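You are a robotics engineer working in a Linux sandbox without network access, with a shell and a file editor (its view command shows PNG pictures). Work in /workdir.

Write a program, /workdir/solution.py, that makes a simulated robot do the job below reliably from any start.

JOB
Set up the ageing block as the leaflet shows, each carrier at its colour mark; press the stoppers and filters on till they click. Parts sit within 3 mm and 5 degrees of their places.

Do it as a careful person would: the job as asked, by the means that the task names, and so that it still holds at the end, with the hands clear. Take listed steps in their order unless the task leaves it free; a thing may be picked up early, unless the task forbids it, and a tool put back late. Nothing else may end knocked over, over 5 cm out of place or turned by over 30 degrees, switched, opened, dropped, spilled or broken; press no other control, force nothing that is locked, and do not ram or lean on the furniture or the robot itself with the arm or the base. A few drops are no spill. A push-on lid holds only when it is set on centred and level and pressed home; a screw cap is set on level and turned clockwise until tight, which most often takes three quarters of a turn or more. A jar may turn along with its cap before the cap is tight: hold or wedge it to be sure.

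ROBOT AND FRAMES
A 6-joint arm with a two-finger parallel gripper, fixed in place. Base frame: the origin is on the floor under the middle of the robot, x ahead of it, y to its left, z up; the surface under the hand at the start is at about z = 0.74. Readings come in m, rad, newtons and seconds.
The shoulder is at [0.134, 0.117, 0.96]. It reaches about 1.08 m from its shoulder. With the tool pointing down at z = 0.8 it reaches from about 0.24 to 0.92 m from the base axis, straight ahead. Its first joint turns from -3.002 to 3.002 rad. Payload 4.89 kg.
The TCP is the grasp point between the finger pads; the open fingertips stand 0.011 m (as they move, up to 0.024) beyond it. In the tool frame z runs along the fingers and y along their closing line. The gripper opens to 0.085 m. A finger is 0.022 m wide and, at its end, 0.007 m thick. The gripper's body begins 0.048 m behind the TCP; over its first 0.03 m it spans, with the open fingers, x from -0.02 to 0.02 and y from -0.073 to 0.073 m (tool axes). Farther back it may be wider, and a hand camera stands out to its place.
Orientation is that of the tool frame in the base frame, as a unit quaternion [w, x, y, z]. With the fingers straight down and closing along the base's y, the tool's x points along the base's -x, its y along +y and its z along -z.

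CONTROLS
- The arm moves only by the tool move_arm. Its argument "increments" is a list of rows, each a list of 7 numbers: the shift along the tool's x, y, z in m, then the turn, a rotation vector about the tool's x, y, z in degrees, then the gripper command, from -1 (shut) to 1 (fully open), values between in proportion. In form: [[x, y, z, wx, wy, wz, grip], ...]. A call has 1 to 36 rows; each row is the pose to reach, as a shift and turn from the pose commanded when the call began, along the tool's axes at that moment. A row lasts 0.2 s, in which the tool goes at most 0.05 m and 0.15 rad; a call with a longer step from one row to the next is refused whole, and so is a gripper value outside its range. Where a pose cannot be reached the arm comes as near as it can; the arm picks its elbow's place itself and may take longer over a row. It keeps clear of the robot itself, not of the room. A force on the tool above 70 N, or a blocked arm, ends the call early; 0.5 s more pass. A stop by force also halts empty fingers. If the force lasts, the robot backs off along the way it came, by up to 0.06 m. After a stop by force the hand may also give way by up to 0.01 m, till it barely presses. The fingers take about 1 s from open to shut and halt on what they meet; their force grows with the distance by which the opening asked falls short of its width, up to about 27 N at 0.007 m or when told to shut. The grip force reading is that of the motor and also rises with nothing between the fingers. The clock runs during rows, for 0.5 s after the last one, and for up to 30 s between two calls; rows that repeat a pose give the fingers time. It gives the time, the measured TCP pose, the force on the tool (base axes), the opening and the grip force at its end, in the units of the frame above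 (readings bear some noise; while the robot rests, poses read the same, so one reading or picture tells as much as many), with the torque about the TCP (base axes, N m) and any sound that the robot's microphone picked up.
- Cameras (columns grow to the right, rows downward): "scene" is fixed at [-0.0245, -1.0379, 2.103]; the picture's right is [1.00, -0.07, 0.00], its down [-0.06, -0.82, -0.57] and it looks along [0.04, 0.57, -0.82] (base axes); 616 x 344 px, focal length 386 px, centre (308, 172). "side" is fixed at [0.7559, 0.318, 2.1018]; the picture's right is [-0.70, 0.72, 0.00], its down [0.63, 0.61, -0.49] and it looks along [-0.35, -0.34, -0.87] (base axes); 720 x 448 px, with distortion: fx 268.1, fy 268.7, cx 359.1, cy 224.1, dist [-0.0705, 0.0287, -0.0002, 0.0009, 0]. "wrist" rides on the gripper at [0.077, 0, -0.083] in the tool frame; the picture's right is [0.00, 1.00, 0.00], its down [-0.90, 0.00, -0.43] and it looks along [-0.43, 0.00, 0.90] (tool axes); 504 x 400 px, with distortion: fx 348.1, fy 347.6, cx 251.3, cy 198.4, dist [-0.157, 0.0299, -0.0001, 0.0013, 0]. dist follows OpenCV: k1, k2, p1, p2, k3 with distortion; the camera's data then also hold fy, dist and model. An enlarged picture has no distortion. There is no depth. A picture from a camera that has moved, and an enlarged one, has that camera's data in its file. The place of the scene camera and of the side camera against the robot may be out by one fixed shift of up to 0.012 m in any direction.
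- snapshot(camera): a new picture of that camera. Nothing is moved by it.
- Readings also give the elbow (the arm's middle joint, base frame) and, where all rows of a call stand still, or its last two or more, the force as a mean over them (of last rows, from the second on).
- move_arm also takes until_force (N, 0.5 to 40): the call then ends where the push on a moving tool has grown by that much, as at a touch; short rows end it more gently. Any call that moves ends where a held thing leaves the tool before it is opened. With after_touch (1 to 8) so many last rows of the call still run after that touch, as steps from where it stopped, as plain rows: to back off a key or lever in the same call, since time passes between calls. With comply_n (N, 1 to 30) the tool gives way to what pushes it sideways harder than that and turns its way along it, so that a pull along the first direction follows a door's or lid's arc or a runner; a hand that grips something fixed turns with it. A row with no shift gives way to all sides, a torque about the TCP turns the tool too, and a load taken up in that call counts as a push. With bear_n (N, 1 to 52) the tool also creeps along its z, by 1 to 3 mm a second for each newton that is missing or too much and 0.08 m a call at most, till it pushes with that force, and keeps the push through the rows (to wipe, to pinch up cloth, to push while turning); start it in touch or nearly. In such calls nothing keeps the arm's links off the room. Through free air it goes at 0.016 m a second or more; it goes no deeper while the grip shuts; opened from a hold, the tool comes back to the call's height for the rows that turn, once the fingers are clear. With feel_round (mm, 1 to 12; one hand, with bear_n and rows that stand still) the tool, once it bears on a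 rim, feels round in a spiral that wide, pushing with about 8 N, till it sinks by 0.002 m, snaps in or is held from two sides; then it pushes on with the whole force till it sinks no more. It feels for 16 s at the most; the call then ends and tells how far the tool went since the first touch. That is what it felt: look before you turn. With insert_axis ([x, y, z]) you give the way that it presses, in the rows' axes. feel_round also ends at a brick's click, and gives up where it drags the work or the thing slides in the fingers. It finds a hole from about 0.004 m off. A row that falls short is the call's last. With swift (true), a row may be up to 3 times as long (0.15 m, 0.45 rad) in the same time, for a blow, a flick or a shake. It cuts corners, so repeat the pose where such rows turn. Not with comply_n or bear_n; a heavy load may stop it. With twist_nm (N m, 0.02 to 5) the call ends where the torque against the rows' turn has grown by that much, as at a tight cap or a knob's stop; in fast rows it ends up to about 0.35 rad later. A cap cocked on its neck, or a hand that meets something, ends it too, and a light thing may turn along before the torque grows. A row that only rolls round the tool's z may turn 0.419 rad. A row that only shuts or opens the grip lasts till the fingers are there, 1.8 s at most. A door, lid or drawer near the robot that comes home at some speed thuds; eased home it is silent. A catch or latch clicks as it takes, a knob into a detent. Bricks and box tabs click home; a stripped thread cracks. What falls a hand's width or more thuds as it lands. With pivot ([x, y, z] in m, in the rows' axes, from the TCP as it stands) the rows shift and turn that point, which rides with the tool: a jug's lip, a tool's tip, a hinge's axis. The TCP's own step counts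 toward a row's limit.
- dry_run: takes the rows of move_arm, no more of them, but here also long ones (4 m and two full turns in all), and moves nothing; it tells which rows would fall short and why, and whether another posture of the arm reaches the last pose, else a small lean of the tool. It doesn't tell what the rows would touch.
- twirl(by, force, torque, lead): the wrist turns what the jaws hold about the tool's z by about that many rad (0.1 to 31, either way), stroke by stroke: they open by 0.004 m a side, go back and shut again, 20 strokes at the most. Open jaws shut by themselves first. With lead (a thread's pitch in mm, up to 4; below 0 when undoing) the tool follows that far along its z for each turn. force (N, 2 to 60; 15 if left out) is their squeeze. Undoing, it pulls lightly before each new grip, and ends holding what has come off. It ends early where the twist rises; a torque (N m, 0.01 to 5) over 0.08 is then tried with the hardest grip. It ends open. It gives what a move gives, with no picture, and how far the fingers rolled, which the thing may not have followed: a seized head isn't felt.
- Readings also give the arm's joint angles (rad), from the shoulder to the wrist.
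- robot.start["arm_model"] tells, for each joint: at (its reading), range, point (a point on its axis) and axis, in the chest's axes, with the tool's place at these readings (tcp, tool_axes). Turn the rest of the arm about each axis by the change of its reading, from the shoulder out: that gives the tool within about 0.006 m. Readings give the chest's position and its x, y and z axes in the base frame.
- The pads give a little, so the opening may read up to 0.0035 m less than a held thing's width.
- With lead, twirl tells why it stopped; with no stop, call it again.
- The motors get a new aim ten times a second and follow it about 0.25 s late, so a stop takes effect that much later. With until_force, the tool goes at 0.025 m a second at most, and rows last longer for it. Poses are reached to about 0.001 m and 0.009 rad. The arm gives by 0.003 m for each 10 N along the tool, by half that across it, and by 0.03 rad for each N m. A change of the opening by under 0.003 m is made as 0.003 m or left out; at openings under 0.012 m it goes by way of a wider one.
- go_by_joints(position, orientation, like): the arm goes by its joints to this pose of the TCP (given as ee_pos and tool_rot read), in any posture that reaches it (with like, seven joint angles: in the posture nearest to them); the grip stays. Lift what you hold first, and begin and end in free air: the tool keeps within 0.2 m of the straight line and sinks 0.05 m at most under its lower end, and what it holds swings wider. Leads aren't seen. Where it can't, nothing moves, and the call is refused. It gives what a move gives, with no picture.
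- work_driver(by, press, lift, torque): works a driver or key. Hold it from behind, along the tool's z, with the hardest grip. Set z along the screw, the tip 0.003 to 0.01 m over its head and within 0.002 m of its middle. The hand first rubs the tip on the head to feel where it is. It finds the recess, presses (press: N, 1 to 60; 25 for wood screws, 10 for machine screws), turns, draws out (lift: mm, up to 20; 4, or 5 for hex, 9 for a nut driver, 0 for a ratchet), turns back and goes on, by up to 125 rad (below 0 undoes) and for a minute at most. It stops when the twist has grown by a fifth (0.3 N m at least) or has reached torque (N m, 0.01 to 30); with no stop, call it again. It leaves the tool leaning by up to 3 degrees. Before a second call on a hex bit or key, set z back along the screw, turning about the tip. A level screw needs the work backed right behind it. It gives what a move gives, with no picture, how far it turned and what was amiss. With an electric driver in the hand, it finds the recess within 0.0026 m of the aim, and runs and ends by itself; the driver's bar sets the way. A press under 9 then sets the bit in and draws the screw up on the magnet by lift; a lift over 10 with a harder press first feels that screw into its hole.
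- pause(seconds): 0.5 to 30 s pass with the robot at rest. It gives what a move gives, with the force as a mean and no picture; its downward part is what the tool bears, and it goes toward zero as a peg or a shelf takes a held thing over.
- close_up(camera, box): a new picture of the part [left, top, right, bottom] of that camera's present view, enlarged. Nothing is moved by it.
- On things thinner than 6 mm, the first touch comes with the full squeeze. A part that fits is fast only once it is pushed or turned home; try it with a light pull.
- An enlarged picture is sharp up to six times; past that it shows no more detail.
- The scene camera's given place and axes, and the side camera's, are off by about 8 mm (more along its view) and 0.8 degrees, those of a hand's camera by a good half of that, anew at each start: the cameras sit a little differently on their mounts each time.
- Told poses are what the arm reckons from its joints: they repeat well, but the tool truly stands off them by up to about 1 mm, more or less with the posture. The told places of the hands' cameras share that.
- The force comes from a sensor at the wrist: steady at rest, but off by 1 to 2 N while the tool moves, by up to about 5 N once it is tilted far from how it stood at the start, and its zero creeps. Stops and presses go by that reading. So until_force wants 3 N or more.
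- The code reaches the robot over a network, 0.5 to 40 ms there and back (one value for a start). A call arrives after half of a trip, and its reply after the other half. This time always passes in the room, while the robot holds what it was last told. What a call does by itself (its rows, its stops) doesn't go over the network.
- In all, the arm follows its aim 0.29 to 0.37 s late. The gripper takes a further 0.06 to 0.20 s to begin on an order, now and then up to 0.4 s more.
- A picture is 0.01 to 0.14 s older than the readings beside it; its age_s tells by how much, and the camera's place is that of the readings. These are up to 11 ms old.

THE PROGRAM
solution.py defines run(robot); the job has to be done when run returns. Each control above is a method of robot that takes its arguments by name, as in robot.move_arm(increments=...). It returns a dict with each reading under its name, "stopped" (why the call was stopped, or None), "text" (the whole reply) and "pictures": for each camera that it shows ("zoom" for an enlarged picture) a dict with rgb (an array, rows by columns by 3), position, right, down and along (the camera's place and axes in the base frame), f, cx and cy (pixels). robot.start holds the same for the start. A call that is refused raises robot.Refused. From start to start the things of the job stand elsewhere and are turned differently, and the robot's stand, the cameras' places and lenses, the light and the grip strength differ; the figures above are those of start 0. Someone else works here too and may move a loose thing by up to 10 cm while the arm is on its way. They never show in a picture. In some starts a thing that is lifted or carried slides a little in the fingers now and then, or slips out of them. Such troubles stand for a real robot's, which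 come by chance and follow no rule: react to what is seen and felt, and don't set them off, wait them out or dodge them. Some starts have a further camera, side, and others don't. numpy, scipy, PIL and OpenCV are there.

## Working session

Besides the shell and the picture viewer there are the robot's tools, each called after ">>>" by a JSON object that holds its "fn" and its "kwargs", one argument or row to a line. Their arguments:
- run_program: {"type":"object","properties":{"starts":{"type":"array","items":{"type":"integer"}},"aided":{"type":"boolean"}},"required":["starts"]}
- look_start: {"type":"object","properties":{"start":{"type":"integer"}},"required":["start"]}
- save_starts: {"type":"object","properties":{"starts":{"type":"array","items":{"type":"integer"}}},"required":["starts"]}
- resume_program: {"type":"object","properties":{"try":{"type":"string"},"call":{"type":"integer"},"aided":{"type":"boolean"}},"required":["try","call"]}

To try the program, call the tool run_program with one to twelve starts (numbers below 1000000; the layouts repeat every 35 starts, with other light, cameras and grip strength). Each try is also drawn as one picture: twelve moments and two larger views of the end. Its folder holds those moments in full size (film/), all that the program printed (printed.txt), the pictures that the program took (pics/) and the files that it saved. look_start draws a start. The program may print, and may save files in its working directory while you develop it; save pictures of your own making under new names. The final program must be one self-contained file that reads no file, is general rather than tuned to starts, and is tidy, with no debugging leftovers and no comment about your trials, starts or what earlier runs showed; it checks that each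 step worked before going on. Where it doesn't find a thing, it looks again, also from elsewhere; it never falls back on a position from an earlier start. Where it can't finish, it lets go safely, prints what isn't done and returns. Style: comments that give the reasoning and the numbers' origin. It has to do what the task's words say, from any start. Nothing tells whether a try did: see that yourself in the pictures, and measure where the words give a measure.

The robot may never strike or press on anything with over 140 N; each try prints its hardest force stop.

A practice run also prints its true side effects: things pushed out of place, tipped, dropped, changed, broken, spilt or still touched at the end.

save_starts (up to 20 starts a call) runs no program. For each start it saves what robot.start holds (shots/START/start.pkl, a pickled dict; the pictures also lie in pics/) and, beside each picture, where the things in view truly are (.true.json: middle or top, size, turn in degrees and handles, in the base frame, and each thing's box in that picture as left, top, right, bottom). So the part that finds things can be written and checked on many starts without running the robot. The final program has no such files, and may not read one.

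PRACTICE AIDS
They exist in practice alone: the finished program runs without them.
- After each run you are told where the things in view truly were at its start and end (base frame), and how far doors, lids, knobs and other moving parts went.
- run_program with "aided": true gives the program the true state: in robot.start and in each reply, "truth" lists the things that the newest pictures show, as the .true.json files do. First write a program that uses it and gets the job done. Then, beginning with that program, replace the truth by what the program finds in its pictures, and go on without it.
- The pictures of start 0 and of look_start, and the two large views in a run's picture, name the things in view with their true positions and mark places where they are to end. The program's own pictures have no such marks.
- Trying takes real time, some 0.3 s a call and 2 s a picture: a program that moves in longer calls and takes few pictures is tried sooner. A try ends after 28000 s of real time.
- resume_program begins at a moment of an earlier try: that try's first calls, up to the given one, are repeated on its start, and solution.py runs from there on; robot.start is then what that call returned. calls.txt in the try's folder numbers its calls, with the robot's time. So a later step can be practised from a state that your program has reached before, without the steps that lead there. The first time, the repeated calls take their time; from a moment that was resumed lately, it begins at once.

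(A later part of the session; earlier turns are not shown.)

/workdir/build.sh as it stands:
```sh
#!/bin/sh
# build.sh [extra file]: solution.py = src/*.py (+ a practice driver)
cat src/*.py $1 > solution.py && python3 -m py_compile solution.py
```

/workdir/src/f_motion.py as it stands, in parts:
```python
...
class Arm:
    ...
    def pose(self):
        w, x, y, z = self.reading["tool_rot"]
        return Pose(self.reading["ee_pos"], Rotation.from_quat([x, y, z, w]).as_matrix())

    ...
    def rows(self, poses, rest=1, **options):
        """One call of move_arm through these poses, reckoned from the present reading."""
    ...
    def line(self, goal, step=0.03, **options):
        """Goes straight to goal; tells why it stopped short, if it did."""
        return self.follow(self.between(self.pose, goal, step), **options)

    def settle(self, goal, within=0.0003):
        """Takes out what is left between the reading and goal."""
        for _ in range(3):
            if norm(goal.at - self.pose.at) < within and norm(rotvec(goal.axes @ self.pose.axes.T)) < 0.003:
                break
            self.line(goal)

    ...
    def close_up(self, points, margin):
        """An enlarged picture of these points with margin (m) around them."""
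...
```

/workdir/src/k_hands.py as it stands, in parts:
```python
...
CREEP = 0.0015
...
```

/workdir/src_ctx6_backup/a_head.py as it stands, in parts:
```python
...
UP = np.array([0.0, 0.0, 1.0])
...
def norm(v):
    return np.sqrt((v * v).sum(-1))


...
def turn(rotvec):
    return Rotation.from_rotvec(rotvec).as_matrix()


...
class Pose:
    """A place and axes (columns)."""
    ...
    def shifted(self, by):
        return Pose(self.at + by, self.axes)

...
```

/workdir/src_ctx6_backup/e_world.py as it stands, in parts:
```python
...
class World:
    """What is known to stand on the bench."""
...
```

```bash
cd /workdir && for s in 20 34; do echo == $s; tail -8 runs/025_start$s/calls.txt | cut -c1-260; ls -la --time-style=full-iso runs/025_start$s | head; ls -lat --time-style=full-iso runs/025_start$s/pics | head -4; done; cat src/g_survey.py src/h_clutter.py; free -m
```

```text
== 20
78 88.2 s move_arm
79 88.2 s snapshot
80 89.7 s move_arm
81 89.7 s snapshot
82 91.2 s move_arm
83 91.2 s snapshot
84 92.6 s move_arm
85 92.6 s snapshot
total 1652
drwxr-xr-x  4 agent agent    4096 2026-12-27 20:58:24.569302633 +0000 .
drwxr-xr-x 86 agent agent    4096 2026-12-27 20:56:16.905297248 +0000 ..
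-rw-r--r--  1 agent agent    1600 1970-01-01 00:00:00.000000000 +0000 calls.txt
drwxr-xr-x  2 agent agent    4096 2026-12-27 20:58:23.857302603 +0000 film
-rw-r--r--  1 agent agent 1548783 1970-01-01 00:00:00.000000000 +0000 film.png
-rw-r--r--  1 agent agent       0 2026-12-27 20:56:17.697297281 +0000 log.txt
drwxr-xr-x  2 agent agent    4096 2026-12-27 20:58:00.429248599 +0000 pics
-rw-r--r--  1 agent agent       0 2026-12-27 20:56:17.265321070 +0000 printed.txt
-rw-r--r--  1 agent agent  115073 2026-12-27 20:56:16.914399159 +0000 solution.py
total 13112
drwxr-xr-x 4 agent agent   4096 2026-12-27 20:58:24.569302633 +0000 ..
drwxr-xr-x 2 agent agent   4096 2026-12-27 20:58:00.429248599 +0000 .
-rw-r--r-- 1 agent agent    198 1970-01-01 00:00:00.000000000 +0000 000_scene.json
== 34
180 325.5 s move_arm
181 325.5 s snapshot
182 327.0 s move_arm
183 327.0 s snapshot
184 328.5 s move_arm
185 328.5 s snapshot
186 330.0 s move_arm
187 330.0 s snapshot
total 1716
drwxr-xr-x  4 agent agent    4096 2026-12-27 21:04:02.497316886 +0000 .
drwxr-xr-x 86 agent agent    4096 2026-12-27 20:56:16.905297248 +0000 ..
-rw-r--r--  1 agent agent    3730 1970-01-01 00:00:00.000000000 +0000 calls.txt
drwxr-xr-x  2 agent agent    4096 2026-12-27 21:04:02.477316885 +0000 film
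-rw-r--r--  1 agent agent 1484563 1970-01-01 00:00:00.000000000 +0000 film.png
-rw-r--r--  1 agent agent    2347 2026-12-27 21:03:15.815486170 +0000 log.txt
-rw-r--r--  1 agent agent   54137 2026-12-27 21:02:57.968499545 +0000 n001.jpg
-rw-r--r--  1 agent agent   54523 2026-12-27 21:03:14.368046505 +0000 n002.jpg
drwxr-xr-x  2 agent agent   12288 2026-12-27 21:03:43.789801189 +0000 pics
total 28488
drwxr-xr-x 4 agent agent   4096 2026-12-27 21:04:02.497316886 +0000 ..
drwxr-xr-x 2 agent agent  12288 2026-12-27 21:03:43.789801189 +0000 .
-rw-r--r-- 1 agent agent    199 1970-01-01 00:00:00.000000000 +0000 000_scene.json

# ---------------------------------------------------------------- maps of level planes

class Chart:
    """A level grid over the bench, onto which pictures are laid."""

    def __init__(self, middle, yaw, size, cell):
        self.cell = cell
        self.shape = tuple(int(length / cell) for length in size)
        self.axes = turn(yaw * UP)
        self.yaw = yaw
        self.corner = np.asarray(middle) * (1, 1, 0) - self.axes[:, :2] @ (np.array(self.shape) * cell / 2)

    def points(self, z, cells=None):
        cells = np.moveaxis(np.indices(self.shape), 0, -1) if cells is None else np.asarray(cells)
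        return self.corner + z * UP + self.cell * cells @ self.axes[:, :2].T

    def cells(self, points):
        return (points - self.corner) @ self.axes[:, :2] / self.cell

    def pixels(self, picture, z):
        """Where each cell lies in the picture, by the plane's homography."""
        plane = np.column_stack([self.cell * self.axes[:, :2], self.corner + z * UP - picture.camera.at])
        across, down, depth = (picture.camera.axes.T @ plane).astype(np.float32)
        i, j = np.arange(self.shape[0], dtype=np.float32)[:, None], np.arange(self.shape[1], dtype=np.float32)
        far = np.maximum(depth[0] * i + depth[1] * j + depth[2], 1e-3)
        return np.stack([(row[0] * i + row[1] * j + row[2]) / far * np.float32(picture.f) + np.float32(middle)
                         for row, middle in zip((across, down), picture.centre)], -1)

    def edges(self, pictures, z):
        """The pictures' mean edge directions, as they would run if they lay at height z."""
        total, count = np.zeros(self.shape, np.complex64), np.zeros(self.shape, np.float32)
        for picture in pictures:
            pixels = self.pixels(picture, z)
            rows, columns = picture.index(pixels)
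            i, j = np.nonzero(picture.open[rows, columns][:-1, :-1])
            field = picture.edges(1.2)[rows[i, j], columns[i, j]]
            slope = np.sqrt(field)
            first, second = pixels[i + 1, j] - pixels[i, j], pixels[i, j + 1] - pixels[i, j]
            laid = (slope.real * first[:, 0] + slope.imag * first[:, 1]
                    + 1j * (slope.real * second[:, 0] + slope.imag * second[:, 1])) ** 2
            # Near views are sharper and count more.
            weight = np.minimum(np.abs(first[:, 0] * second[:, 1] - first[:, 1] * second[:, 0])
                                / (self.cell * 900) ** 2, 1)
            total[i, j] += weight * laid / (np.abs(laid) + 1e-9) * np.abs(field)
            count[i, j] += weight
        return total / np.maximum(count, 0.15)

    def colours(self, pictures, z):
        """The pictures' mean log colour at height z, and which cells they show."""
        total, count = np.zeros((*self.shape, 3), np.float32), np.zeros(self.shape, np.float32)
        for picture in pictures:
            pixels = self.pixels(picture, z)
            shown = picture.open[picture.index(pixels)]
            total += np.log(sample(picture.smooth(), pixels) + 8) * shown[..., None]
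            count += shown
        return total / np.maximum(count, 1)[..., None], count > 0

    def peaks(self, field, most):
        cells = np.argwhere((field == ndimage.maximum_filter(field, int(0.025 / self.cell))) & (field > 0))
        return cells[np.argsort(-field[tuple(cells.T)])[:most]]

    def scan(self, field, points, tangents, yaws, most):
        """The best places of a level outline in a field of edges: (score, point, yaw) for each."""
        spectrum = fft.fft2(field)
        best, best_yaw = np.full(self.shape, -1.0, np.float32), np.zeros(self.shape)
        for yaw in yaws:
            axes = turn((yaw - self.yaw) * UP)
            cells = np.round(points @ axes[:2].T / self.cell).astype(int)
            along = tangents @ axes[:2].T
            stencil = np.zeros(self.shape, np.complex64)
            np.add.at(stencil, tuple(cells.T), -(along[:, 0] + 1j * along[:, 1]) ** 2 / len(points))
            score = fft.ifft2(spectrum * np.conj(fft.fft2(stencil))).real
            best_yaw[score > best] = yaw
            best = np.maximum(best, score)
        return [(best[tuple(cell)], self.points(0, cell), best_yaw[tuple(cell)]) for cell in self.peaks(best + 1, most)]


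def scan_fixture(fixture, chart, pictures, yaws=np.radians(np.arange(0, 360, 4))):
    """The likeliest pose of a fixture on the chart, and its score."""
    field = chart.edges(pictures, fixture.top)
    score, at, yaw = chart.scan(field, fixture.points, fixture.tangents, yaws, 1)[0]
    return Pose(at + fixture.top * UP, turn(yaw * UP)), score


def fit_fixture(fixture, pose, pictures, reaches=(0.005, 0.003, 0.0015, 0.001), height=0.001):
    x, _, shares = fit_outline(lambda x, picture: fixture.outline(pose.nudged(x)),
                               [0.005, 0.005, height, 0, 0, 0.05], pictures, reaches)
    return pose.nudged(x), shares


def bench_chart(world):
    """A chart of all that the arm can reach on both sides of the block."""
    middle = bearing(world.fixtures[BLOCK].at)
    return Chart(SHOULDER + 0.70 * level(middle), middle, (0.9, 1.44), 0.002)


def bench_colour(world, pictures):
    """The usual log colour round the block; it takes the camera's cast and the light out of others."""
    block = world.fixtures[BLOCK]
    colour, shown = Chart(block.at - 0.05 * level(bearing(block.at)), bearing(block.at), (0.3, 0.7), 0.005).colours(pictures, BENCH)
    return np.median(colour[shown], 0)


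def find_boards(world, pictures):
    """Adds the two boards to the world, by the holes in their racks."""
    chart = bench_chart(world)
    for board in (TUBE_BOARD, CARRIER_BOARD):
        pose, _ = scan_fixture(board, chart, pictures, np.radians(np.arange(0, 360, 3)))
        pose, shares = fit_fixture(board, pose, pictures)
        # A rack looks much the same when turned round; the edge of its board tells the front.
        (x0, y0, _), (x1, y1, z) = board.boxes[1]
        points, tangents = rectangle(x0, x1, y0, y1, z, 0.005)
        ways = [pose, pose * Pose(np.zeros(3), turn(np.pi * UP))]
        pose = max(ways, key=lambda way: sum(agreement(picture, way(points), tangents @ way.axes.T, 1.5).sum()
                                             for picture in pictures))
        if shares.max() > 0.55:
            world.fixtures[board] = pose


# ---------------------------------------------------------------- first look round

def overlook(arm, yaw, radius, height, lean):
    """A picture from above the bench, with the camera at this radius and height."""
    axes = hand_axes(yaw, lean)
    arm.travel(Pose(SHOULDER * (1, 1, 0) + radius * level(yaw) + height * UP - axes @ LENS, axes))
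    return arm.snapshot()


def find_block(arm):
    """Pans along the bench from high up till the block shows."""
    first, best = bearing(arm.pose.at), (None, 0)
    for off in (0, -30, 30, -60, 60, -90, 90, -120, 120):
        yaw = np.clip(first + np.radians(off), -2.0, 2.0)
        picture = overlook(arm, yaw, 0.48, 1.30, 12)
        chart = Chart(SHOULDER + 0.72 * level(yaw), yaw, (0.8, 1.0), 0.0025)
        pose, _ = scan_fixture(BLOCK, chart, [picture])
        pose, shares = fit_fixture(BLOCK, pose, [picture], height=0.012)
        score = shares[0] * picture.shows(pose(BLOCK.points)).mean()
        best = max(best, (pose, score), key=lambda found: found[1])
        if score > 0.75:
            break
    if best[1] < 0.5:
        raise Trouble("the ageing block is not to be seen")
    return Pose(best[0].at * (1, 1, 0) + BLOCK.top * UP, best[0].axes)


def calibrate(arm, block):
    """Finds how the camera truly sits on the hand, from views of the block from all round.

    A shift of the camera turns with the hand and one of the block doesn't, so views from many
    sides tell them apart. Returns the block's pose and the pictures."""
    views = [view for view in arm.viewpoints(block.at, (0.26, 0.30, 0.34), (12, 25, 38, 50))
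             if arm.lowest(inverse(view[0].at, view[0].axes)[0][None])[0] > 0.95]
    pictures, traced = [], []
    for yaw, slant in ((-80, 25), (-40, 50), (0, 12), (0, 50), (40, 50), (80, 25), (40, 12)):
        wanted = hand_axes(bearing(block.at) + np.radians(yaw), slant)
        pose, _ = min(views, key=lambda view: angle(view[1], wanted[:, 2])
                      + 0.4 * angle(view[0].axes[:, 1], wanted[:, 1]) + 30 * abs(view[0].at[2] - 1.03))
        arm.travel(pose)
        picture = arm.close_up(block(grid((-0.13, 0.13), (-0.055, 0.04), (-0.045, 0))), 0.012)
        yaws = np.arctan2(block.axes[1, 0], block.axes[0, 0]) + np.radians(span(-6, 6, 2))
        seen, _ = scan_fixture(BLOCK, Chart(block.at, 0, (0.4, 0.4), 0.0015), [picture], yaws)
        seen, shares = fit_fixture(BLOCK, seen, [picture], height=0.012)
        if shares[0] > 0.5 and norm(seen.at - block.at) < 0.05:
            pictures.append(picture), traced.append(picture.project(seen(BLOCK.points[::8])))
    if len(pictures) < 4:
        raise Trouble("the block can't be made out from near by")

    def seen_as(x, picture):
        """The block's pose as the uncorrected camera would have it, for block step and eye x."""
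        return picture.camera * (picture.told * Pose(x[6:9], turn(x[9:]))).inverse() * block.nudged(x[:6])

    # The mount is off by some 5 mm (more along its view) and half a degree; the block's height is known.
    leeway = np.array([0.02, 0.02, 0.0005, 1e-5, 1e-5, 0.1, 0.005, 0.005, 0.012, 0.01, 0.01, 0.01])
    rough = least_squares(lambda x: np.concatenate(
        [x / leeway] + [(picture.project(seen_as(x, picture)(BLOCK.points[::8])) - pixels).ravel()
                        for picture, pixels in zip(pictures, traced)]), np.zeros(12), x_scale=leeway).x
    fine, _, _ = fit_outline(lambda x, picture: BLOCK.outline(seen_as(rough + x, picture)),
                             leeway, pictures, (0.002, 0.001, 0.001))
    x = rough + fine
    arm.eye = x[6:]
    for picture in pictures:
        picture.mount(arm.eye)
    return block.nudged(x[:6]), pictures


def survey(arm, middle, turned=0.0):
    """Two rows of overlapping pictures of the bench on both sides of the bearing middle."""
    far = [overlook(arm, middle + np.radians(off + turned), 0.66, 1.20, 7) for off in span(-42, 42, 10.5)[::-1]]
    near = [overlook(arm, middle + np.radians(off + turned), 0.44, 1.20, 1) for off in span(-42, 42, 14)]
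    return far, near



# ---------------------------------------------------------------- what else is in the way

def stereo_points(left, right, nearest=0.13):
    """Points on surfaces with a pattern or an edge that both pictures show."""
    base = right.camera.at - left.camera.at
    along = left.camera.axis + right.camera.axis
    x = unit(base)
    z = unit(along - (along @ x) * x)
    axes = np.column_stack([x, np.cross(z, x), z])
    # Both pictures are laid onto one plane parallel to the line between them, at 0.7 of their size.
    f, size = 0.7 * left.f, np.array([440, 340])
    rays = (np.dstack([np.indices(size[::-1])[::-1].transpose(1, 2, 0) - size / 2, np.full(size[::-1], f)])
            @ axes.T / f)
    count = 16 * int(f * norm(base) / nearest / 16 + 1)
    images, masks = [], []
    for picture in (left, right):
        pixels = picture.project(picture.camera.at + rays)
        masks.append(picture.open[picture.index(pixels)])
        image = sample(picture.smooth(0.8), pixels).astype(np.uint8)
        images.append(cv2.copyMakeBorder(image, 0, 0, count, count, cv2.BORDER_REPLICATE))
    matcher = cv2.StereoSGBM_create(0, count, 5, P1=300, P2=2400, uniquenessRatio=15, preFilterCap=31,
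                                    speckleWindowSize=60, speckleRange=1, mode=cv2.STEREO_SGBM_MODE_HH4)
    forth = matcher.compute(*images)[:, count:-count] / 16
    back = matcher.compute(*[np.ascontiguousarray(image[:, ::-1]) for image in images[::-1]])[:, ::-1][:, count:-count] / 16
    rows, columns = np.indices(forth.shape)
    match = np.clip(np.round(columns - forth).astype(int), 0, size[0] - 1)
    first = images[0][:, count:-count].astype(np.float32)
    second = sample(images[1][:, count:-count].astype(np.float32), np.dstack([columns - forth, rows]))
    # A match counts where the pattern across the picture is above the grain and alike in both.
    a, b = (cv2.Sobel(image, -1, 1, 0) / 8 for image in (first, second))
    mean = lambda v: cv2.blur(v.sum(-1), (7, 7))
    alike = 2 * mean(a * b) / (mean(a * a) + mean(b * b) + 0.1 * left.grain() ** 2)
    whole = cv2.erode((masks[0] & masks[1][rows, match]).astype(np.uint8), np.ones((7, 7))) > 0
    good = whole & (forth > 8) & (np.abs(back[rows, match] - forth) < 1) & (alike > 0.7)
    depth = f * norm(base) / np.maximum(forth, 1)
    # Near points are thinned out evenly, or a speck of false matches would pass for a surface.
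    good &= (0.7549 * rows + 0.5698 * columns) % 1 < (depth / 0.38) ** 2
    return left.camera.at + rays[good] * depth[good, None]


def crowded(points):
    return points[cKDTree(points).query_ball_point(points, 0.012, return_length=True) > 25]


def stereo_cloud(rows):
    """Points above the bench, from neighbouring pictures in each row; lone ones are dropped."""
    points = np.vstack([stereo_points(a, b) for row in rows for a, b in zip(row, row[1:])])
    points = crowded(points[(points[:, 2] > BENCH + 0.016) & (norm(points[:, :2]) < 1.35)])
    # A repeated pattern gives specks in mid air; what truly stands higher than the parts is large.
    high = points[:, 2] > 0.92
    high[high] = cKDTree(points).query_ball_point(points[high], 0.035, return_length=True) < 120
    return points[~high]


def map_clutter(world, keep=True):
    """What the known things don't account for is taken as clutter; stereo smears edges by some 12 mm.

    With keep, their points are dropped for good, so that they leave no ghosts when they move."""
    rest = world.cloud[world.gaps(world.cloud, within=0.02) > 0.014]
    world.set_clutter(crowded(rest))
    if keep:
        world.cloud = rest
               total        used        free      shared  buff/cache   available
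Mem:            3984         326        3704          13         155        3658
Swap:              0           0           0
```

```bash
cd /workdir
for r in 022 023 025; do grep -h -E "^[0-9]+ (grip stopper|!! None stopped in row . the held|TROUBLE)" runs/${r}_start*/log.txt | cut -c1-130; done | awk '{print}' | head -90
```

```text
723 grip stopper 0.0341 0.036 0 2.2 [-0.4  0.5  0.9] 
779 TROUBLE the stopper is no longer where it was 
864 grip stopper 0.0348 0.036 -15 4.7 [ 0.7 -0.9  0.8] 
946 grip stopper 0.0324 0.036 -82.5 4.8 [-0.3  0.3  0.3] 
990 grip stopper 0.0328 0.036 -15 1.7 [-1.3 -0.6 -0.2] 
650 grip stopper 0.0349 0.036 0 3.9 [ 0.5 -0.3  0.2] 
715 grip stopper 0.0323 0.036 0 3.6 [ 0.  -0.1  0.9] 
773 grip stopper 0.0349 0.036 -15 3.5 [ 1.1 -0.5  1.5] 
670 grip stopper 0.0331 0.036 0 3.9 [-0.2  0.2  1.1] 
729 grip stopper 0.0343 0.036 0 2.4 [-0.1  0.1  0.6] 
785 grip stopper 0.0347 0.036 0 3.2 [-0.2 -0.2  0.5] 
480 grip stopper 0.0333 0.036 0 2.8 [-0.2  0.1  0. ] 
548 grip stopper 0.0339 0.036 0 4.2 [ 0.2 -0.3 -0.1] 
612 grip stopper 0.0336 0.036 0 4.1 [-0.2  0.1 -0.1] 
678 grip stopper 0.0328 0.036 0 3.2 [-0.2  0.3 -0.2] 
747 grip stopper 0.0328 0.036 0 4.9 [ 0.3 -0.3 -0.2] 
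749 TROUBLE the stopper didn't come up (stopped in row 3: the held thing left the tool; the commanded pose is now the measured one
809 grip stopper 0.0323 0.036 0 3.6 [ 0.3 -0.1  0.1] 
875 grip stopper 0.0333 0.036 0 2.3 [ 0.1  0.5 -0.4] 
940 grip stopper 0.0328 0.036 0 1.7 [-0.2  0.4 -0.5] 
1006 grip stopper 0.0328 0.036 0 1.9 [-0.6  0.  -0.4] 
1075 grip stopper 0.0323 0.036 0 3 [-0.3  0.3  0. ] 
1139 grip stopper 0.0333 0.036 0 1.9 [-0.3  0.5 -0.4] 
1207 grip stopper 0.0323 0.036 0 4 [0.3 0.9 0. ] 
1360 grip stopper 0.0323 0.036 0 2.8 [ 0.3  0.3 -0.1] 
1549 grip stopper 0.0344 0.036 -15 4.2 [-0.6  1.2 -0.6] 
276 TROUBLE the thermometer didn't come up (stopped in row 2: the held thing left the tool; the commanded pose is now the measured
624 TROUBLE there is no clear way for the arm 
656 TROUBLE there is no clear way for the arm 
687 TROUBLE there is no clear way for the arm 
718 TROUBLE there is no clear way for the arm 
749 TROUBLE there is no clear way for the arm 
833 grip stopper 0.0328 0.036 0 1.9 [ 0.3 -0.4  0.6] 
902 grip stopper 0.0348 0.036 -22.5 4.4 [ 0.  -0.8  1.2] 
748 grip stopper 0.0348 0.036 0 5.1 [0.6 0.4 0.8] 
808 grip stopper 0.0335 0.036 0 4.5 [-0.1  0.6  0.7] 
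866 grip stopper 0.0333 0.036 0 2.2 [-0.1  0.1  0.8] 
452 grip stopper 0.0339 0.036 45 1.6 [ 3.7 -3.  -0.5] 
744 grip stopper 0.0339 0.036 0 1.6 [ 0.2  0.1 -0.4] 
806 grip stopper 0.0333 0.036 0 2.6 [-0.5  0.2  0.1] 
871 grip stopper 0.0323 0.036 -15 3 [-4.7  2.8 -4.1] 
914 TROUBLE the stopper doesn't go home 
1039 TROUBLE the fingers met something on the way to the stopper 
1135 TROUBLE the fingers met something on the way to the stopper 
1228 TROUBLE the fingers met something on the way to the stopper 
1321 TROUBLE the fingers met something on the way to the stopper 
637 grip stopper 0.0328 0.036 0 1.9 [ 0.3 -0.2  0.4] 
696 grip stopper 0.0348 0.036 0 4.1 [ 0.3 -1.   1.4] 
754 grip stopper 0.0344 0.036 -52.5 2.3 [ 0.6 -1.5 -0.1] 
763 TROUBLE the stopper can't be seated as it is held 
804 grip stopper 0.0332 0.036 -22.5 1.8 [ 0.2 -0.7  0.2] 
669 grip stopper 0.034 0.036 0 1.7 [-0.8 -0.1  1. ] 
722 grip stopper 0.0344 0.036 0 2.3 [-0.7  0.   0.8] 
797 grip stopper 0.0328 0.036 0 2 [-0.1  0.   0.1] 
692 grip stopper 0.0344 0.036 0 3.5 [-0.3  0.1  1.9] 
752 grip stopper 0.0332 0.036 0 2.4 [-0.3  0.5  1.2] 
816 grip stopper 0.0325 0.036 -90 4 [1.3 1.8 0.3] 
862 grip stopper 0.0329 0.036 -15 2.1 [ 3.7 -0.9  1.2] 
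737 grip stopper 0.0327 0.036 0 3.3 [0.8 0.  1.3] 
794 grip stopper 0.0347 0.036 0 2.7 [0.8 0.6 0.3] 
797 TROUBLE the stopper didn't come up (None) 
870 grip stopper 0.034 0.036 0 4.2 [0.  1.1 0.2] 
949 grip stopper 0.0337 0.036 0 3.4 [0.4 1.3 0.2] 
278 TROUBLE the thermometer didn't come up (stopped in row 1: the held thing left the tool; the commanded pose is now the measured
774 grip stopper 0.034 0.036 0 1.7 [ 0.3 -0.3 -0.2] 
830 grip stopper 0.0344 0.036 0 5.9 [ 0.1 -0.7 -0.8] 
888 grip stopper 0.0324 0.036 0 3 [ 0.3 -0.2 -0.2] 
616 grip stopper 0.0313 0.036 0 0 [-0.2 -0.1  0.3] 
619 TROUBLE the fingers didn't get hold of the stopper 
697 grip stopper 0.034 0.036 0 1.9 [-0.1 -0.4  0.1] 
755 grip stopper 0.0348 0.036 0 4.7 [ 0.7 -0.3  0.1] 
812 grip stopper 0.0343 0.036 0 2.1 [ 0.3 -0.3 -0.4] 
474 grip stopper 0.0333 0.036 37.5 2.4 [ 3.6 -2.4 -1.3] 
774 grip stopper 0.0339 0.036 0 3.1 [-0.1  0.2  0.3] 
861 grip stopper 0.0317 0.036 0 0.2 [-0.1  0.1 -0.6] 
865 TROUBLE the fingers didn't get hold of the stopper 
945 grip stopper 0.0333 0.036 0 1.7 [-0.2  0.1 -0.4] 
1011 grip stopper 0.0323 0.036 -15 3.1 [-5.2  2.9 -4.1] 
1015 TROUBLE the arm was stopped on its way (stopped in row 5: the held thing left the tool; the commanded pose is now the measure
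1122 grip stopper 0.0347 0.036 -105 3.5 [ 4.7 -3.5 -0.6] 
1129 TROUBLE the arm was stopped on its way (stopped in row 18: the held thing left the tool; the commanded pose is now the measur
1284 TROUBLE no stopper for it is to be seen 
1478 TROUBLE no stopper for it is to be seen 
1692 TROUBLE no stopper for it is to be seen 
655 grip stopper 0.0323 0.036 0 5 [-0.2  0.4  0.7] 
719 grip stopper 0.0323 0.036 0 3.2 [-0.2  0.5  0.3] 
783 grip stopper 0.0331 0.036 0 1.6 [-0.4  0.5  0.1] 
743 grip stopper 0.0333 0.036 0 1.8 [ 0.4 -0.7  0.4] 
805 grip stopper 0.0348 0.036 -7.5 3.8 [ 0.2 -1.2  1.5] 
878 grip stopper 0.0324 0.036 -22.5 3.7 [-0.1 -1.2  0.2] 
```

```bash
cd /workdir && awk '$1>=840 && $1<=1131' runs/025_start14/log.txt | cut -c1-190; echo; awk '$1>=660 && $1<=760' runs/025_start22/log.txt | cut -c1-190;  awk '$1>=850 && $1<=900' runs/025_start22/log.txt | cut -c1-190
```

```text
844 inspect stopper 1.085 [0.603 0.02  0.754] 0.1708 0.0004605 
844 plan stopper 0.09257 True 0 0.1708 5.4e-06 
850 hover stopper [0.904] 0.000322 True [n052]
861 grip stopper 0.0317 0.036 0 0.2 [-0.1  0.1 -0.6] 
865 TROUBLE the fingers didn't get hold of the stopper 
877 inspect stopper 0.1807 [0.61  0.027 0.755] 65.5 0.02242 
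908 candidate stopper 1.244 [ 0.606 -0.037  0.756] 
925 inspect stopper 1.061 [ 0.606 -0.037  0.754] 0.224 0.001629 
932 inspect stopper 1.098 [ 0.606 -0.037  0.754] 0.2133 0.0001672 
932 plan stopper 0.07672 True 0 0.2133 5.4e-06 
937 hover stopper [0.907] 0.0002578 True [n053]
945 grip stopper 0.0333 0.036 0 1.7 [-0.2  0.1 -0.4] 
945 taken stopper 0.8978 [-0.441 -0.324 -0.01 ] [-0.036  0.008 -0.046] [0.009 0.031] [n054]
950 held stopper 0.8635 [ 0.014 -0.077 -0.164] [-0.003  0.467  0.013] first 0.8635 other 0.8766 [n055]
950 target 0.8902 [-0.279  0.135  0.   ] [-0.799 -0.831] [n056]
960 held stopper 0.8874 [ 0.335 -0.132  0.564] [-0.     0.403  0.001] first 0.8874 other 0.8924 [n057]
970 push 15 0.3887 [ 0.  -0.1  1.1] 0.0333 False 
973 !! snap stopped in row 12: the force on the tool changed by as much as was asked; the commanded pose now lies on the row's line, as far along as the tool got [ 0.816 -0.126  0.889] 0.033
973 push 22 -1.111 [-0.6  0.2  2.1] 0.0333 True 
983 sits stopper [0.856 0.805] [ 0.963 -0.089 -0.385] 0.169 [n058]
985 twist 1.366 0.7753 [-0.46  -0.183  0.117] 62 32.61 [n059]
992 inspect stopper 0.9636 [ 0.654 -0.338  0.764] 70.27 0.0001146 
992 plan stopper 2.526 True -15 55.27 15 
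1000 hover stopper [0.868] 0.000608 True [n060]
1011 grip stopper 0.0323 0.036 -15 3.1 [-5.2  2.9 -4.1] 
1011 taken stopper 0.8031 [-0.158 -0.237 -0.245] [-0.013  0.013  0.009] [0.012 0.027] [n061]
1015 !! None stopped in row 5: the held thing left the tool; the commanded pose is now the measured one [ 0.651 -0.318  1.006] 0.0312 
1015 TROUBLE the arm was stopped on its way (stopped in row 5: the held thing left the tool; the commanded pose is now the measured one) 
1048 doubtful stopper 0.763 [0.426 0.529 0.759] 
1068 inspect stopper 0.182 [0.422 0.539 0.763] 90 0.03476 
1068 doubtful stopper 0.6212 [ 0.653 -0.306  0.752] 
1080 inspect stopper 0.7032 [ 0.651 -0.309  0.747] 21.9 0.008766 
1086 inspect stopper 0.6813 [ 0.651 -0.309  0.747] 22.12 0.0004719 
1094 inspect stopper 0.8782 [ 0.651 -0.309  0.747] 21.8 0.0004411 
1101 inspect stopper 0.9152 [ 0.652 -0.304  0.759] 158.7 0.04183 
1107 inspect stopper 0.88 [ 0.651 -0.304  0.759] 158.5 0.0003294 
1107 plan stopper 7.941 False -105 53.45 35 
1117 hover stopper [0.792] 0.0004646 True [n062]
1122 grip stopper 0.0347 0.036 -105 3.5 [ 4.7 -3.5 -0.6] 
1122 taken stopper 0.7512 [-0.172 -0.077 -0.231] [0.051 0.001 0.151] [0.002 0.013] [n063]
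1129 !! thud, thud stopped in row 18: the held thing left the tool; the commanded pose is now the measured one [ 0.652 -0.19   1.026] 0.0333 
1129 TROUBLE the arm was stopped on its way (stopped in row 18: the held thing left the tool; the commanded pose is now the measured one) 
1130 !! thud None [ 0.652 -0.19   1.026] 0.0333 

660 sits carrier [0.633 0.636] [0.346 0.031 0.227] 0.1352 [n039]
662 twist 0.4129 0.8411 [-0.662  0.551  0.173] 62 25.58 [n040]
670 inspect stopper 1.032 [ 0.733 -0.139  0.755] 0.1253 0.0003751 
670 plan stopper 0.2202 True 0 0.1253 5.533e-06 
676 hover stopper [0.968] 0.0005377 True [n041]
681 !! None stopped in row 3: the held thing left the tool; the commanded pose is now the measured one [ 0.734 -0.139  0.782] 0.0315 
683 grip stopper 0.0347 0.036 0 3.8 [ 0.7 -0.2  0.1] 
683 taken stopper 0.8555 [-0.867  0.824 -0.012] [ 0.148 -0.002 -0.025] [0.005 0.01 ] [n042]
685 TROUBLE the stopper didn't come up (stopped in row 2: the held thing left the tool; the commanded pose is now the measured one) 
723 candidate stopper 1.106 [ 0.733 -0.139  0.755] 
742 inspect stopper 1.064 [ 0.733 -0.138  0.755] 0.1236 0.000747 
750 inspect stopper 1.049 [ 0.733 -0.139  0.755] 0.1045 0.0002363 
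750 plan stopper 0.2201 True 0 0.1045 5.533e-06 
755 hover stopper [0.974] 0.000616 True [n043]
760 grip stopper 0.0347 0.036 0 5.9 [ 0.9 -0.2  0.5] 
760 taken stopper 0.8642 [-0.644  0.923 -0.005] [ 0.062 -0.004 -0.022] [0.003 0.002] [n044]
854 sits stopper [0.922 0.861] [ 0.277  0.161 -0.117] 0.2564 [n055]
857 twist 0.08844 0.7889 [-0.36   0.354  0.116] 62 30.15 [n056]
863 inspect stopper 1.046 [ 0.72  -0.067  0.755] 0.1565 0.0006681 
863 plan stopper 0.09122 True 0 0.1565 5.467e-06 
867 hover stopper [0.965] 0.000699 True [n057]
872 !! None stopped in row 3: the held thing left the tool; the commanded pose is now the measured one [ 0.72  -0.066  0.781] 0.0353 
874 !! None stopped in row 3: the held thing left the tool; the commanded pose is now the measured one [ 0.72  -0.066  0.782] 0.0353 
874 grip stopper 0.0353 0.036 0 4 [ 0.9 -0.2  0.2] 
874 taken stopper 0.8876 [-0.946  1.34  -0.027] [0.04  0.003 0.014] [0.004 0.002] [n058]
876 TROUBLE the stopper didn't come up (stopped in row 2: the held thing left the tool; the commanded pose is now the measured one) 
```

```bash
cd /workdir && ls drv; cat drv/probe.py; grep -n -E " (67[0-9]|68[0-9])\.[0-9] s" runs/025_start22/calls.txt | cut -c1-150; cat runs/025_start22/pics/000_wrist.json | head -c 600
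```

```text
collect.py
log.py
phys.py
probe.py
x.py

def run(robot):
    w=World(); arm=Arm(robot,w); arm.asked=0.0323
    ims=[]
    def shot(label):
        r=robot.close_up(camera="wrist",box=[150,110,354,272]); im=r["pictures"]["zoom"]["rgb"][:,:,::-1].copy()
        t=[(x['centre'],x['tilt']) for x in r.get('truth',[]) if x['name'] in('bored stopper','specimen carrier') and abs(x['centre'][1]+.186)<.02]
        cv2.putText(im,label,(3,16),0,.6,(0,255,255)); ims.append(im)
        print(label,np.round(arm.pose.at,4),arm.force,arm.opening,arm.reading['grasp_force'],str(arm.reading['stopped'])[:50],t)
    shot('0')
    for k in range(1,12):
        arm.line(arm.pose.shifted(-0.005*UP),step=CREEP,until_force=6); shot(str(k))
    cv2.imwrite('probe.jpg',np.vstack([np.hstack(ims[k:k+4]) for k in (0,4,8)])[::3*0+1,::1])
354:354 670.1 s move_arm
355:355 670.1 s close_up
356:356 673.1 s move_arm
357:357 676.4 s move_arm
358:358 676.4 s close_up
359:359 679.3 s move_arm
360:360 681.4 s move_arm
361:361 683.4 s move_arm
362:362 683.4 s close_up
363:363 684.9 s move_arm
{"position": [0.5196, -0.0738, 1.0979], "right": [0.002, 1.0, -0.0007], "down": [0.9029, -0.0014, 0.43], "along": [0.43, -0.0015, -0.9029], "f": 348.1, "cx": 251.3, "cy": 198.4, "fy": 347.6, "dist": [-0.157, 0.0299, -0.0001, 0.0013, 0], "model": "radial", "age_s": 0.092}
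```

```bash
cd /workdir && cat > drv/x.py <<'EOF'

def note(*a,**k): pass
def run(robot):
    w=World(); arm=Arm(robot,w); arm.asked=0.05
    p0=arm.pose
    def rd(): return f"{arm.opening*1000:.1f}/{arm.reading['grasp_force']:.1f}"+("L" if arm.reading['stopped'] else "")
    def truth():
        r=robot.close_up(camera="wrist",box=[150,110,354,272])
        return [(np.round((np.array(x['centre'])-arm.pose.at)*1000,1).tolist(),x['tilt'],x.get('size')) for x in r.get('truth',[]) if x['name']=='bored stopper' and norm(np.array(x['centre'])-arm.pose.at)<.05]
    for asked in (33.3,32.3,31.3,30.3,29.3,28,26,0):
        for rep in range(2):
            arm.asked=0.05; arm.rows([p0],rest=2)
            arm.asked=asked/1000; out=[]
            for k in range(5):
                arm.rows([p0],rest=2); out.append(rd())
            arm.line(p0.shifted(0.01*UP)); out.append('up '+rd())
            for k in range(3):
                arm.rows([arm.pose.shifted(np.array([0.01,0,0])),arm.pose.shifted(np.array([-0.01,0,0])),arm.pose],rest=1); out.append(rd())
            t=truth()
            arm.line(p0,step=0.004)
            print(asked,*out,t[0][0] if t else None)
EOF
./build.sh drv/x.py
```

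```text
(no output)
```

>>> {"fn": "resume_program", "kwargs": {
  "try": "025_start22",
  "call": 359,
  "aided": true
}}

```text
start 22: the program ran to its end; ended at 923 s after 192 calls; force stops 0; side effects: at stopper is still touched; picture: runs/026_start22/film.png
truly, at the start (base frame, m): ageing block middle [0.843, -0.164, 0.768], turned 87.0 degrees; ageing tube middle [0.88, 0.186, 0.795], turned 35.0 degrees; specimen carrier middle [0.815, -0.417, 0.823], turned -90.0 degrees; ageing tube middle [0.9, 0.065, 0.795], turned -41.0 degrees; specimen carrier middle [0.815, -0.487, 0.823], turned -90.0 degrees; ageing tube middle [0.642, 0.105, 0.795], turned -32.0 degrees; specimen carrier middle [0.815, -0.347, 0.823], turned -90.0 degrees; dial thermometer middle [0.92, -0.46, 0.749], turned 4.0 degrees; bored stopper middle [0.721, -0.067, 0.754], turned 120.0 degrees; air filter middle [0.638, -0.485, 0.752], turned 59.0 degrees; bored stopper middle [0.735, -0.139, 0.754], turned 158.0 degrees; air filter middle [0.819, -0.593, 0.752], turned 127.0 degrees; bored stopper middle [0.662, -0.13, 0.754], turned -167.0 degrees; tube board middle [0.77, 0.112, 0.759], turned -90.0 degrees
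truly, at the end (base frame, m): ageing block middle [0.843, -0.164, 0.768], turned 87.0 degrees; ageing tube middle [0.846, -0.126, 0.807], turned 23.0 degrees; specimen carrier middle [0.839, -0.245, 0.831], turned -93.0 degrees; ageing tube middle [0.838, -0.245, 0.807], turned -62.0 degrees; specimen carrier middle [0.842, -0.186, 0.831], turned -93.0 degrees; ageing tube middle [0.842, -0.186, 0.807], turned -51.0 degrees; specimen carrier middle [0.846, -0.126, 0.831], turned -93.0 degrees; dial thermometer middle [0.848, -0.075, 0.796], turned 53.0 degrees; bored stopper middle [0.721, -0.067, 0.754], turned 120.0 degrees; air filter middle [0.638, -0.485, 0.752], turned 59.0 degrees; bored stopper middle [0.735, -0.139, 0.754], turned 159.0 degrees; air filter middle [0.819, -0.593, 0.752], turned 127.0 degrees; bored stopper middle [0.662, -0.13, 0.754], turned -167.0 degrees; tube board middle [0.77, 0.112, 0.759], turned -90.0 degrees; ageing leaflet middle [1.043, -0.184, 0.873], turned -88.0 degrees; carrier board middle [0.77, -0.447, 0.759], turned -90.0 degrees
truly, parts that move: brown kit box right lid wing turns from 90 (shut) to 0 (open) degrees: 0 at the start, 0 to 0 on the way, 0 at the end; brown kit box lid turns from 90 (shut) to 0 (open) degrees: 0 at the start, 0 to 0 on the way, 0 at the end; brown kit box right back ear turns from 90 (shut) to 0 (open) degrees: 0 at the start, 0 to 0 on the way, 0 at the end; brown kit box lid flap turns from 90 (shut) to 0 (open) degrees: 0 at the start, 0 to 0 on the way, 0 at the end
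33.3 36.4/0.1 33.9/10.5L 34.7/4.5L 34.7/5.4 34.7/4.9 up 34.7/4.8 34.7/5.5 34.7/5.2 34.7/5.0 [1.0, 0.2, -27.3]
33.3 34.7/6.5 34.3/6.5 34.3/6.9 34.7/6.9 34.7/7.2 up 34.3/6.6 34.3/6.5 34.3/6.9 34.3/5.8 [1.8, 0.5, -27.1]
32.3 33.9/8.2 33.9/8.6 34.3/8.9 34.3/8.5 33.9/8.8 up 33.9/8.2 33.9/9.0 33.9/8.2 33.9/7.9 [2.3, -0.4, -28.6]
32.3 33.9/9.1 33.9/9.0 33.9/8.4 33.9/8.8 33.9/8.7 up 33.9/8.4 33.9/8.7 33.9/9.0 33.9/8.2 [1.9, -0.3, -27.7]
31.3 33.6/10.6 33.6/10.4 33.9/11.2 33.9/11.2 33.9/11.3 up 33.6/10.9 33.6/10.7 33.6/10.5 33.6/10.9 [2.1, 0.2, -27.9]
31.3 33.6/10.7 33.6/9.9 33.6/10.7 33.6/11.0 33.6/10.7 up 33.6/10.5 33.6/10.9 33.6/10.3 33.6/10.3 [2.2, 0.3, -27.6]
30.3 33.3/13.7 33.3/13.8 33.3/14.3 33.3/14.5 33.3/14.3 up 33.3/13.8 33.3/13.6 33.3/13.9 33.3/13.5 [2.2, 0.0, -27.8]
30.3 32.9/14.5 33.3/14.2 33.3/14.5 33.3/14.0 33.6/14.8 up 33.3/14.1 33.3/13.3 33.3/14.0 33.3/14.3 [2.7, -0.3, -28.7]
29.3 32.9/14.9 33.3/14.8 32.9/14.7 33.3/15.0 33.3/15.1 up 32.9/15.1 32.9/14.7 32.9/14.8 32.9/15.1 [2.5, -0.7, -27.3]
29.3 32.9/16.8 32.9/16.6 32.9/16.5 32.9/16.4 32.9/16.5 up 32.9/16.4 32.9/15.8 32.9/16.5 32.9/16.2 [2.4, -0.2, -26.8]
28 32.5/18.7 32.5/18.7 32.5/18.0 32.5/18.9 32.5/18.8 up 32.5/18.3 32.5/18.3 32.5/18.4 32.5/18.1 [3.0, -0.3, -27.7]
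28 32.5/18.4 32.5/18.4 32.5/18.4 32.5/18.4 32.5/18.2 up 32.5/18.3 32.5/18.3 32.5/18.1 32.5/18.5 [3.3, -0.9, -27.1]
26 31.8/22.1 31.5/25.5 31.5/26.1 31.5/25.2 31.5/25.9 up 31.1/24.7 31.1/25.5 31.1/25.0 31.1/25.2 [2.5, 0.0, -27.9]
26 31.5/22.2 31.5/22.3 31.5/22.6 31.5/23.4 31.5/22.5 up 31.5/22.6 31.5/22.7 31.5/23.1 31.5/22.8 [1.5, -0.3, -27.5]
0 30.4/34.0 30.4/33.9 30.4/34.1 30.4/33.9 30.4/33.8 up 30.4/34.1 30.4/34.1 30.4/33.5 30.4/33.7 [2.4, -0.2, -27.8]
0 30.4/32.1 30.4/31.8 30.4/31.8 30.4/32.4 30.4/32.1 up 30.4/31.5 30.4/31.5 30.4/32.3 30.4/32.0 [2.1, 0.0, -27.4]
```

```bash
cd /workdir && cat > drv/x.py <<'EOF'

def note(*a,**k): pass
def run(robot):
    w=World(); arm=Arm(robot,w); arm.asked=0.05
    p0=arm.pose
    def rd(): return f"{arm.opening*1000:.1f}/{arm.reading['grasp_force']:.1f}"+("L" if arm.reading['stopped'] else "")
    def truth():
        r=robot.close_up(camera="wrist",box=[150,110,354,272])
        return [(np.round((np.array(x['centre'])-arm.pose.at)*1000,1).tolist(),x['yaw'],x.get('size')) for x in r.get('truth',[]) if x['name']=='bored stopper' and norm(np.array(x['centre'])-arm.pose.at)<.05]
    for spin in range(0,61,6):
        p=Pose(p0.at,turn(np.radians(spin)*UP)@p0.axes)
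        arm.asked=0.05; arm.rows([arm.pose],rest=2); arm.line(p)
        out=[]
        for asked in (33.3,30.3):
            arm.asked=asked/1000
            for k in range(3):
                arm.rows([arm.pose],rest=2); out.append(rd())
            t=truth(); out.append(t[0][1:] if t else None)
        print(spin,*out)
EOF
./build.sh drv/x.py
```

```text
(no output)
```

>>> {"fn": "resume_program", "kwargs": {
  "try": "025_start22",
  "call": 359,
  "aided": true
}}

```text
start 22: the program ran to its end; ended at 806 s after 110 calls; force stops 0; side effects: at stopper is still touched; picture: runs/027_start22/film.png
truly, at the start (base frame, m): ageing block middle [0.843, -0.164, 0.768], turned 87.0 degrees; ageing tube middle [0.88, 0.186, 0.795], turned 35.0 degrees; specimen carrier middle [0.815, -0.417, 0.823], turned -90.0 degrees; ageing tube middle [0.9, 0.065, 0.795], turned -41.0 degrees; specimen carrier middle [0.815, -0.487, 0.823], turned -90.0 degrees; ageing tube middle [0.642, 0.105, 0.795], turned -32.0 degrees; specimen carrier middle [0.815, -0.347, 0.823], turned -90.0 degrees; dial thermometer middle [0.92, -0.46, 0.749], turned 4.0 degrees; bored stopper middle [0.721, -0.067, 0.754], turned 120.0 degrees; air filter middle [0.638, -0.485, 0.752], turned 59.0 degrees; bored stopper middle [0.735, -0.139, 0.754], turned 158.0 degrees; air filter middle [0.819, -0.593, 0.752], turned 127.0 degrees; bored stopper middle [0.662, -0.13, 0.754], turned -167.0 degrees; tube board middle [0.77, 0.112, 0.759], turned -90.0 degrees
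truly, at the end (base frame, m): ageing block middle [0.843, -0.164, 0.768], turned 87.0 degrees; ageing tube middle [0.846, -0.126, 0.807], turned 23.0 degrees; specimen carrier middle [0.839, -0.245, 0.831], turned -93.0 degrees; ageing tube middle [0.838, -0.245, 0.807], turned -62.0 degrees; specimen carrier middle [0.842, -0.186, 0.831], turned -93.0 degrees; ageing tube middle [0.842, -0.186, 0.807], turned -51.0 degrees; specimen carrier middle [0.846, -0.126, 0.831], turned -93.0 degrees; bored stopper middle [0.721, -0.067, 0.754], turned 120.0 degrees; air filter middle [0.638, -0.485, 0.752], turned 59.0 degrees; bored stopper middle [0.734, -0.138, 0.754], turned 157.0 degrees; air filter middle [0.819, -0.593, 0.752], turned 127.0 degrees; bored stopper middle [0.662, -0.13, 0.754], turned -167.0 degrees; air filter middle [0.872, -0.34, 0.752], turned 67.0 degrees; tube board middle [0.77, 0.112, 0.759], turned -90.0 degrees; ageing leaflet middle [1.043, -0.184, 0.873], turned -88.0 degrees; carrier board middle [0.77, -0.447, 0.759], turned -90.0 degrees
0 38.1/1.2L 34.7/4.5 34.7/4.9 (158.0, [0.036, 0.036, 0.028]) 33.3/13.4 33.3/13.8 33.3/13.6 (158.0, [0.036, 0.036, 0.028])
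6 31.5/23.3L 34.3/5.3 34.3/5.5 (158.0, [0.036, 0.036, 0.028]) 32.9/13.3 32.9/13.9 32.9/13.8 (158.0, [0.036, 0.036, 0.028])
12 33.9/5.3 33.9/5.2 33.9/5.2 (158.0, [0.036, 0.036, 0.028]) 32.9/11.3 32.9/11.7 32.9/11.9 (158.0, [0.036, 0.036, 0.028])
18 33.9/1.0 33.9/1.1 33.9/1.4 (157.0, [0.036, 0.036, 0.028]) 32.5/8.4 32.5/9.0 32.5/8.4 (157.0, [0.036, 0.036, 0.028])
24 33.6/1.1 33.6/2.0 33.6/0.9 (157.0, [0.036, 0.036, 0.028]) 31.8/7.6 31.8/7.3 31.8/7.3 (158.0, [0.036, 0.036, 0.028])
30 35.7/0.0L 33.9/3.4 33.9/3.4 (158.0, [0.036, 0.036, 0.028]) 32.9/9.5 32.9/9.7 32.9/10.1 (158.0, [0.036, 0.036, 0.028])
36 34.7/4.0 34.7/3.3 34.7/3.9 (158.0, [0.036, 0.036, 0.028]) 32.9/11.3 32.9/11.9 32.9/12.4 (158.0, [0.036, 0.036, 0.028])
42 34.3/6.0 34.3/6.2 34.3/6.4 (158.0, [0.036, 0.036, 0.028]) 33.3/13.9 33.3/14.4 33.3/14.2 (158.0, [0.036, 0.036, 0.028])
48 34.7/8.1L 34.3/6.6 34.3/7.1 (158.0, [0.036, 0.036, 0.028]) 33.3/14.8 33.3/14.8 33.3/14.1 (158.0, [0.036, 0.036, 0.028])
54 40.3/1.6L 34.7/4.2 34.7/4.0 (158.0, [0.036, 0.036, 0.028]) 32.9/12.9 32.9/12.9 32.9/13.5 (158.0, [0.036, 0.036, 0.028])
60 33.9/2.2 34.3/2.3 34.3/1.9 (158.0, [0.036, 0.036, 0.028]) 32.5/10.5 32.5/10.2 32.5/10.6 (157.0, [0.036, 0.036, 0.028])
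```

```bash
cd /workdir && cat > drv/x.py <<'EOF'

def note(*a,**k): pass
def run(robot):
    w=World(); arm=Arm(robot,w); arm.asked=0.05
    p0=arm.pose
    def rd(): return f"{arm.opening*1000:.1f}/{arm.reading['grasp_force']:.1f}"+("L" if arm.reading['stopped'] else "")
    def truth(name='bored stopper',at=None,r=.08):
        x=robot.close_up(camera="wrist",box=[100,60,404,300])
        at=arm.pose.at if at is None else at
        return [t for t in x.get('truth',[]) if t['name']==name and norm((np.array(t['centre'])-at)[:2])<r]
    def fingers(o):
        arm.asked=o
        for k in range(4):
            if not arm.rows([arm.pose],rest=2): break
    for asked in (33.3,31.3,33.3,31.3):
        fingers(.05); arm.line(p0)
        fingers(asked/1000); out=[rd()]
        arm.line(p0.shifted(0.05*UP),until_force=15); out.append(rd())
        arm.line(p0.shifted(0.15*UP)); out.append(rd())
        t=truth(r=.03); print(asked,*out,[np.round((np.array(x['centre'])-arm.pose.at)*1000,1) for x in t])
        if arm.reading['grasp_force']>1: arm.line(p0.shifted(.005*UP)); arm.line(p0,step=.002)
    # threading
    fingers(.05); arm.line(p0)
    for asked,home in ((31.3,np.array([.838,-.2455,.862])),):
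        fingers(asked/1000); print(rd())
        arm.line(p0.shifted(0.2*UP))
        hold=np.array(truth(r=.03)[0]['centre'])-arm.pose.at
        arm.line(Pose(home+.09*UP-hold,p0.axes))
        for off in ((0,0),(1.5,0),(-1.5,0),(0,1.5),(0,-1.5),(3,0),(0,3),(-3,0),(0,-3)):
            c=truth('specimen carrier',home,.02)[0]
            hold=np.array(truth(r=.03)[0]['centre'])-arm.pose.at
            top=np.array(c['centre'])+.075*UP
            over=Pose(top+.019*UP+np.array([*off,0])/1000-hold,p0.axes)
            arm.line(over,step=.005); arm.settle(over)
            s=arm.line(over.shifted(-.015*UP),step=CREEP,until_force=6); z1=arm.pose.at[2]-over.at[2]; f1=arm.force
            s2=None if s else arm.line(over.shifted(-.05*UP),step=.004,until_force=4); z2=arm.pose.at[2]-over.at[2]; f2=arm.force
            c1=truth('specimen carrier',home,.02)[0]; st=truth(r=.03)[0]
            arm.line(over.shifted(.02*UP),step=.01)
            c2=truth('specimen carrier',home,.02)[0]
            print(off,bool(s),round(z1*1000,1),f1,bool(s2),round(z2*1000,1),f2,rd(),'tilt',st['tilt'],'yaw',c['yaw'],c1['yaw'],c2['yaw'],'z',c2['centre'][2],c['tilt'])
EOF
./build.sh drv/x.py
```

```text
(no output)
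```

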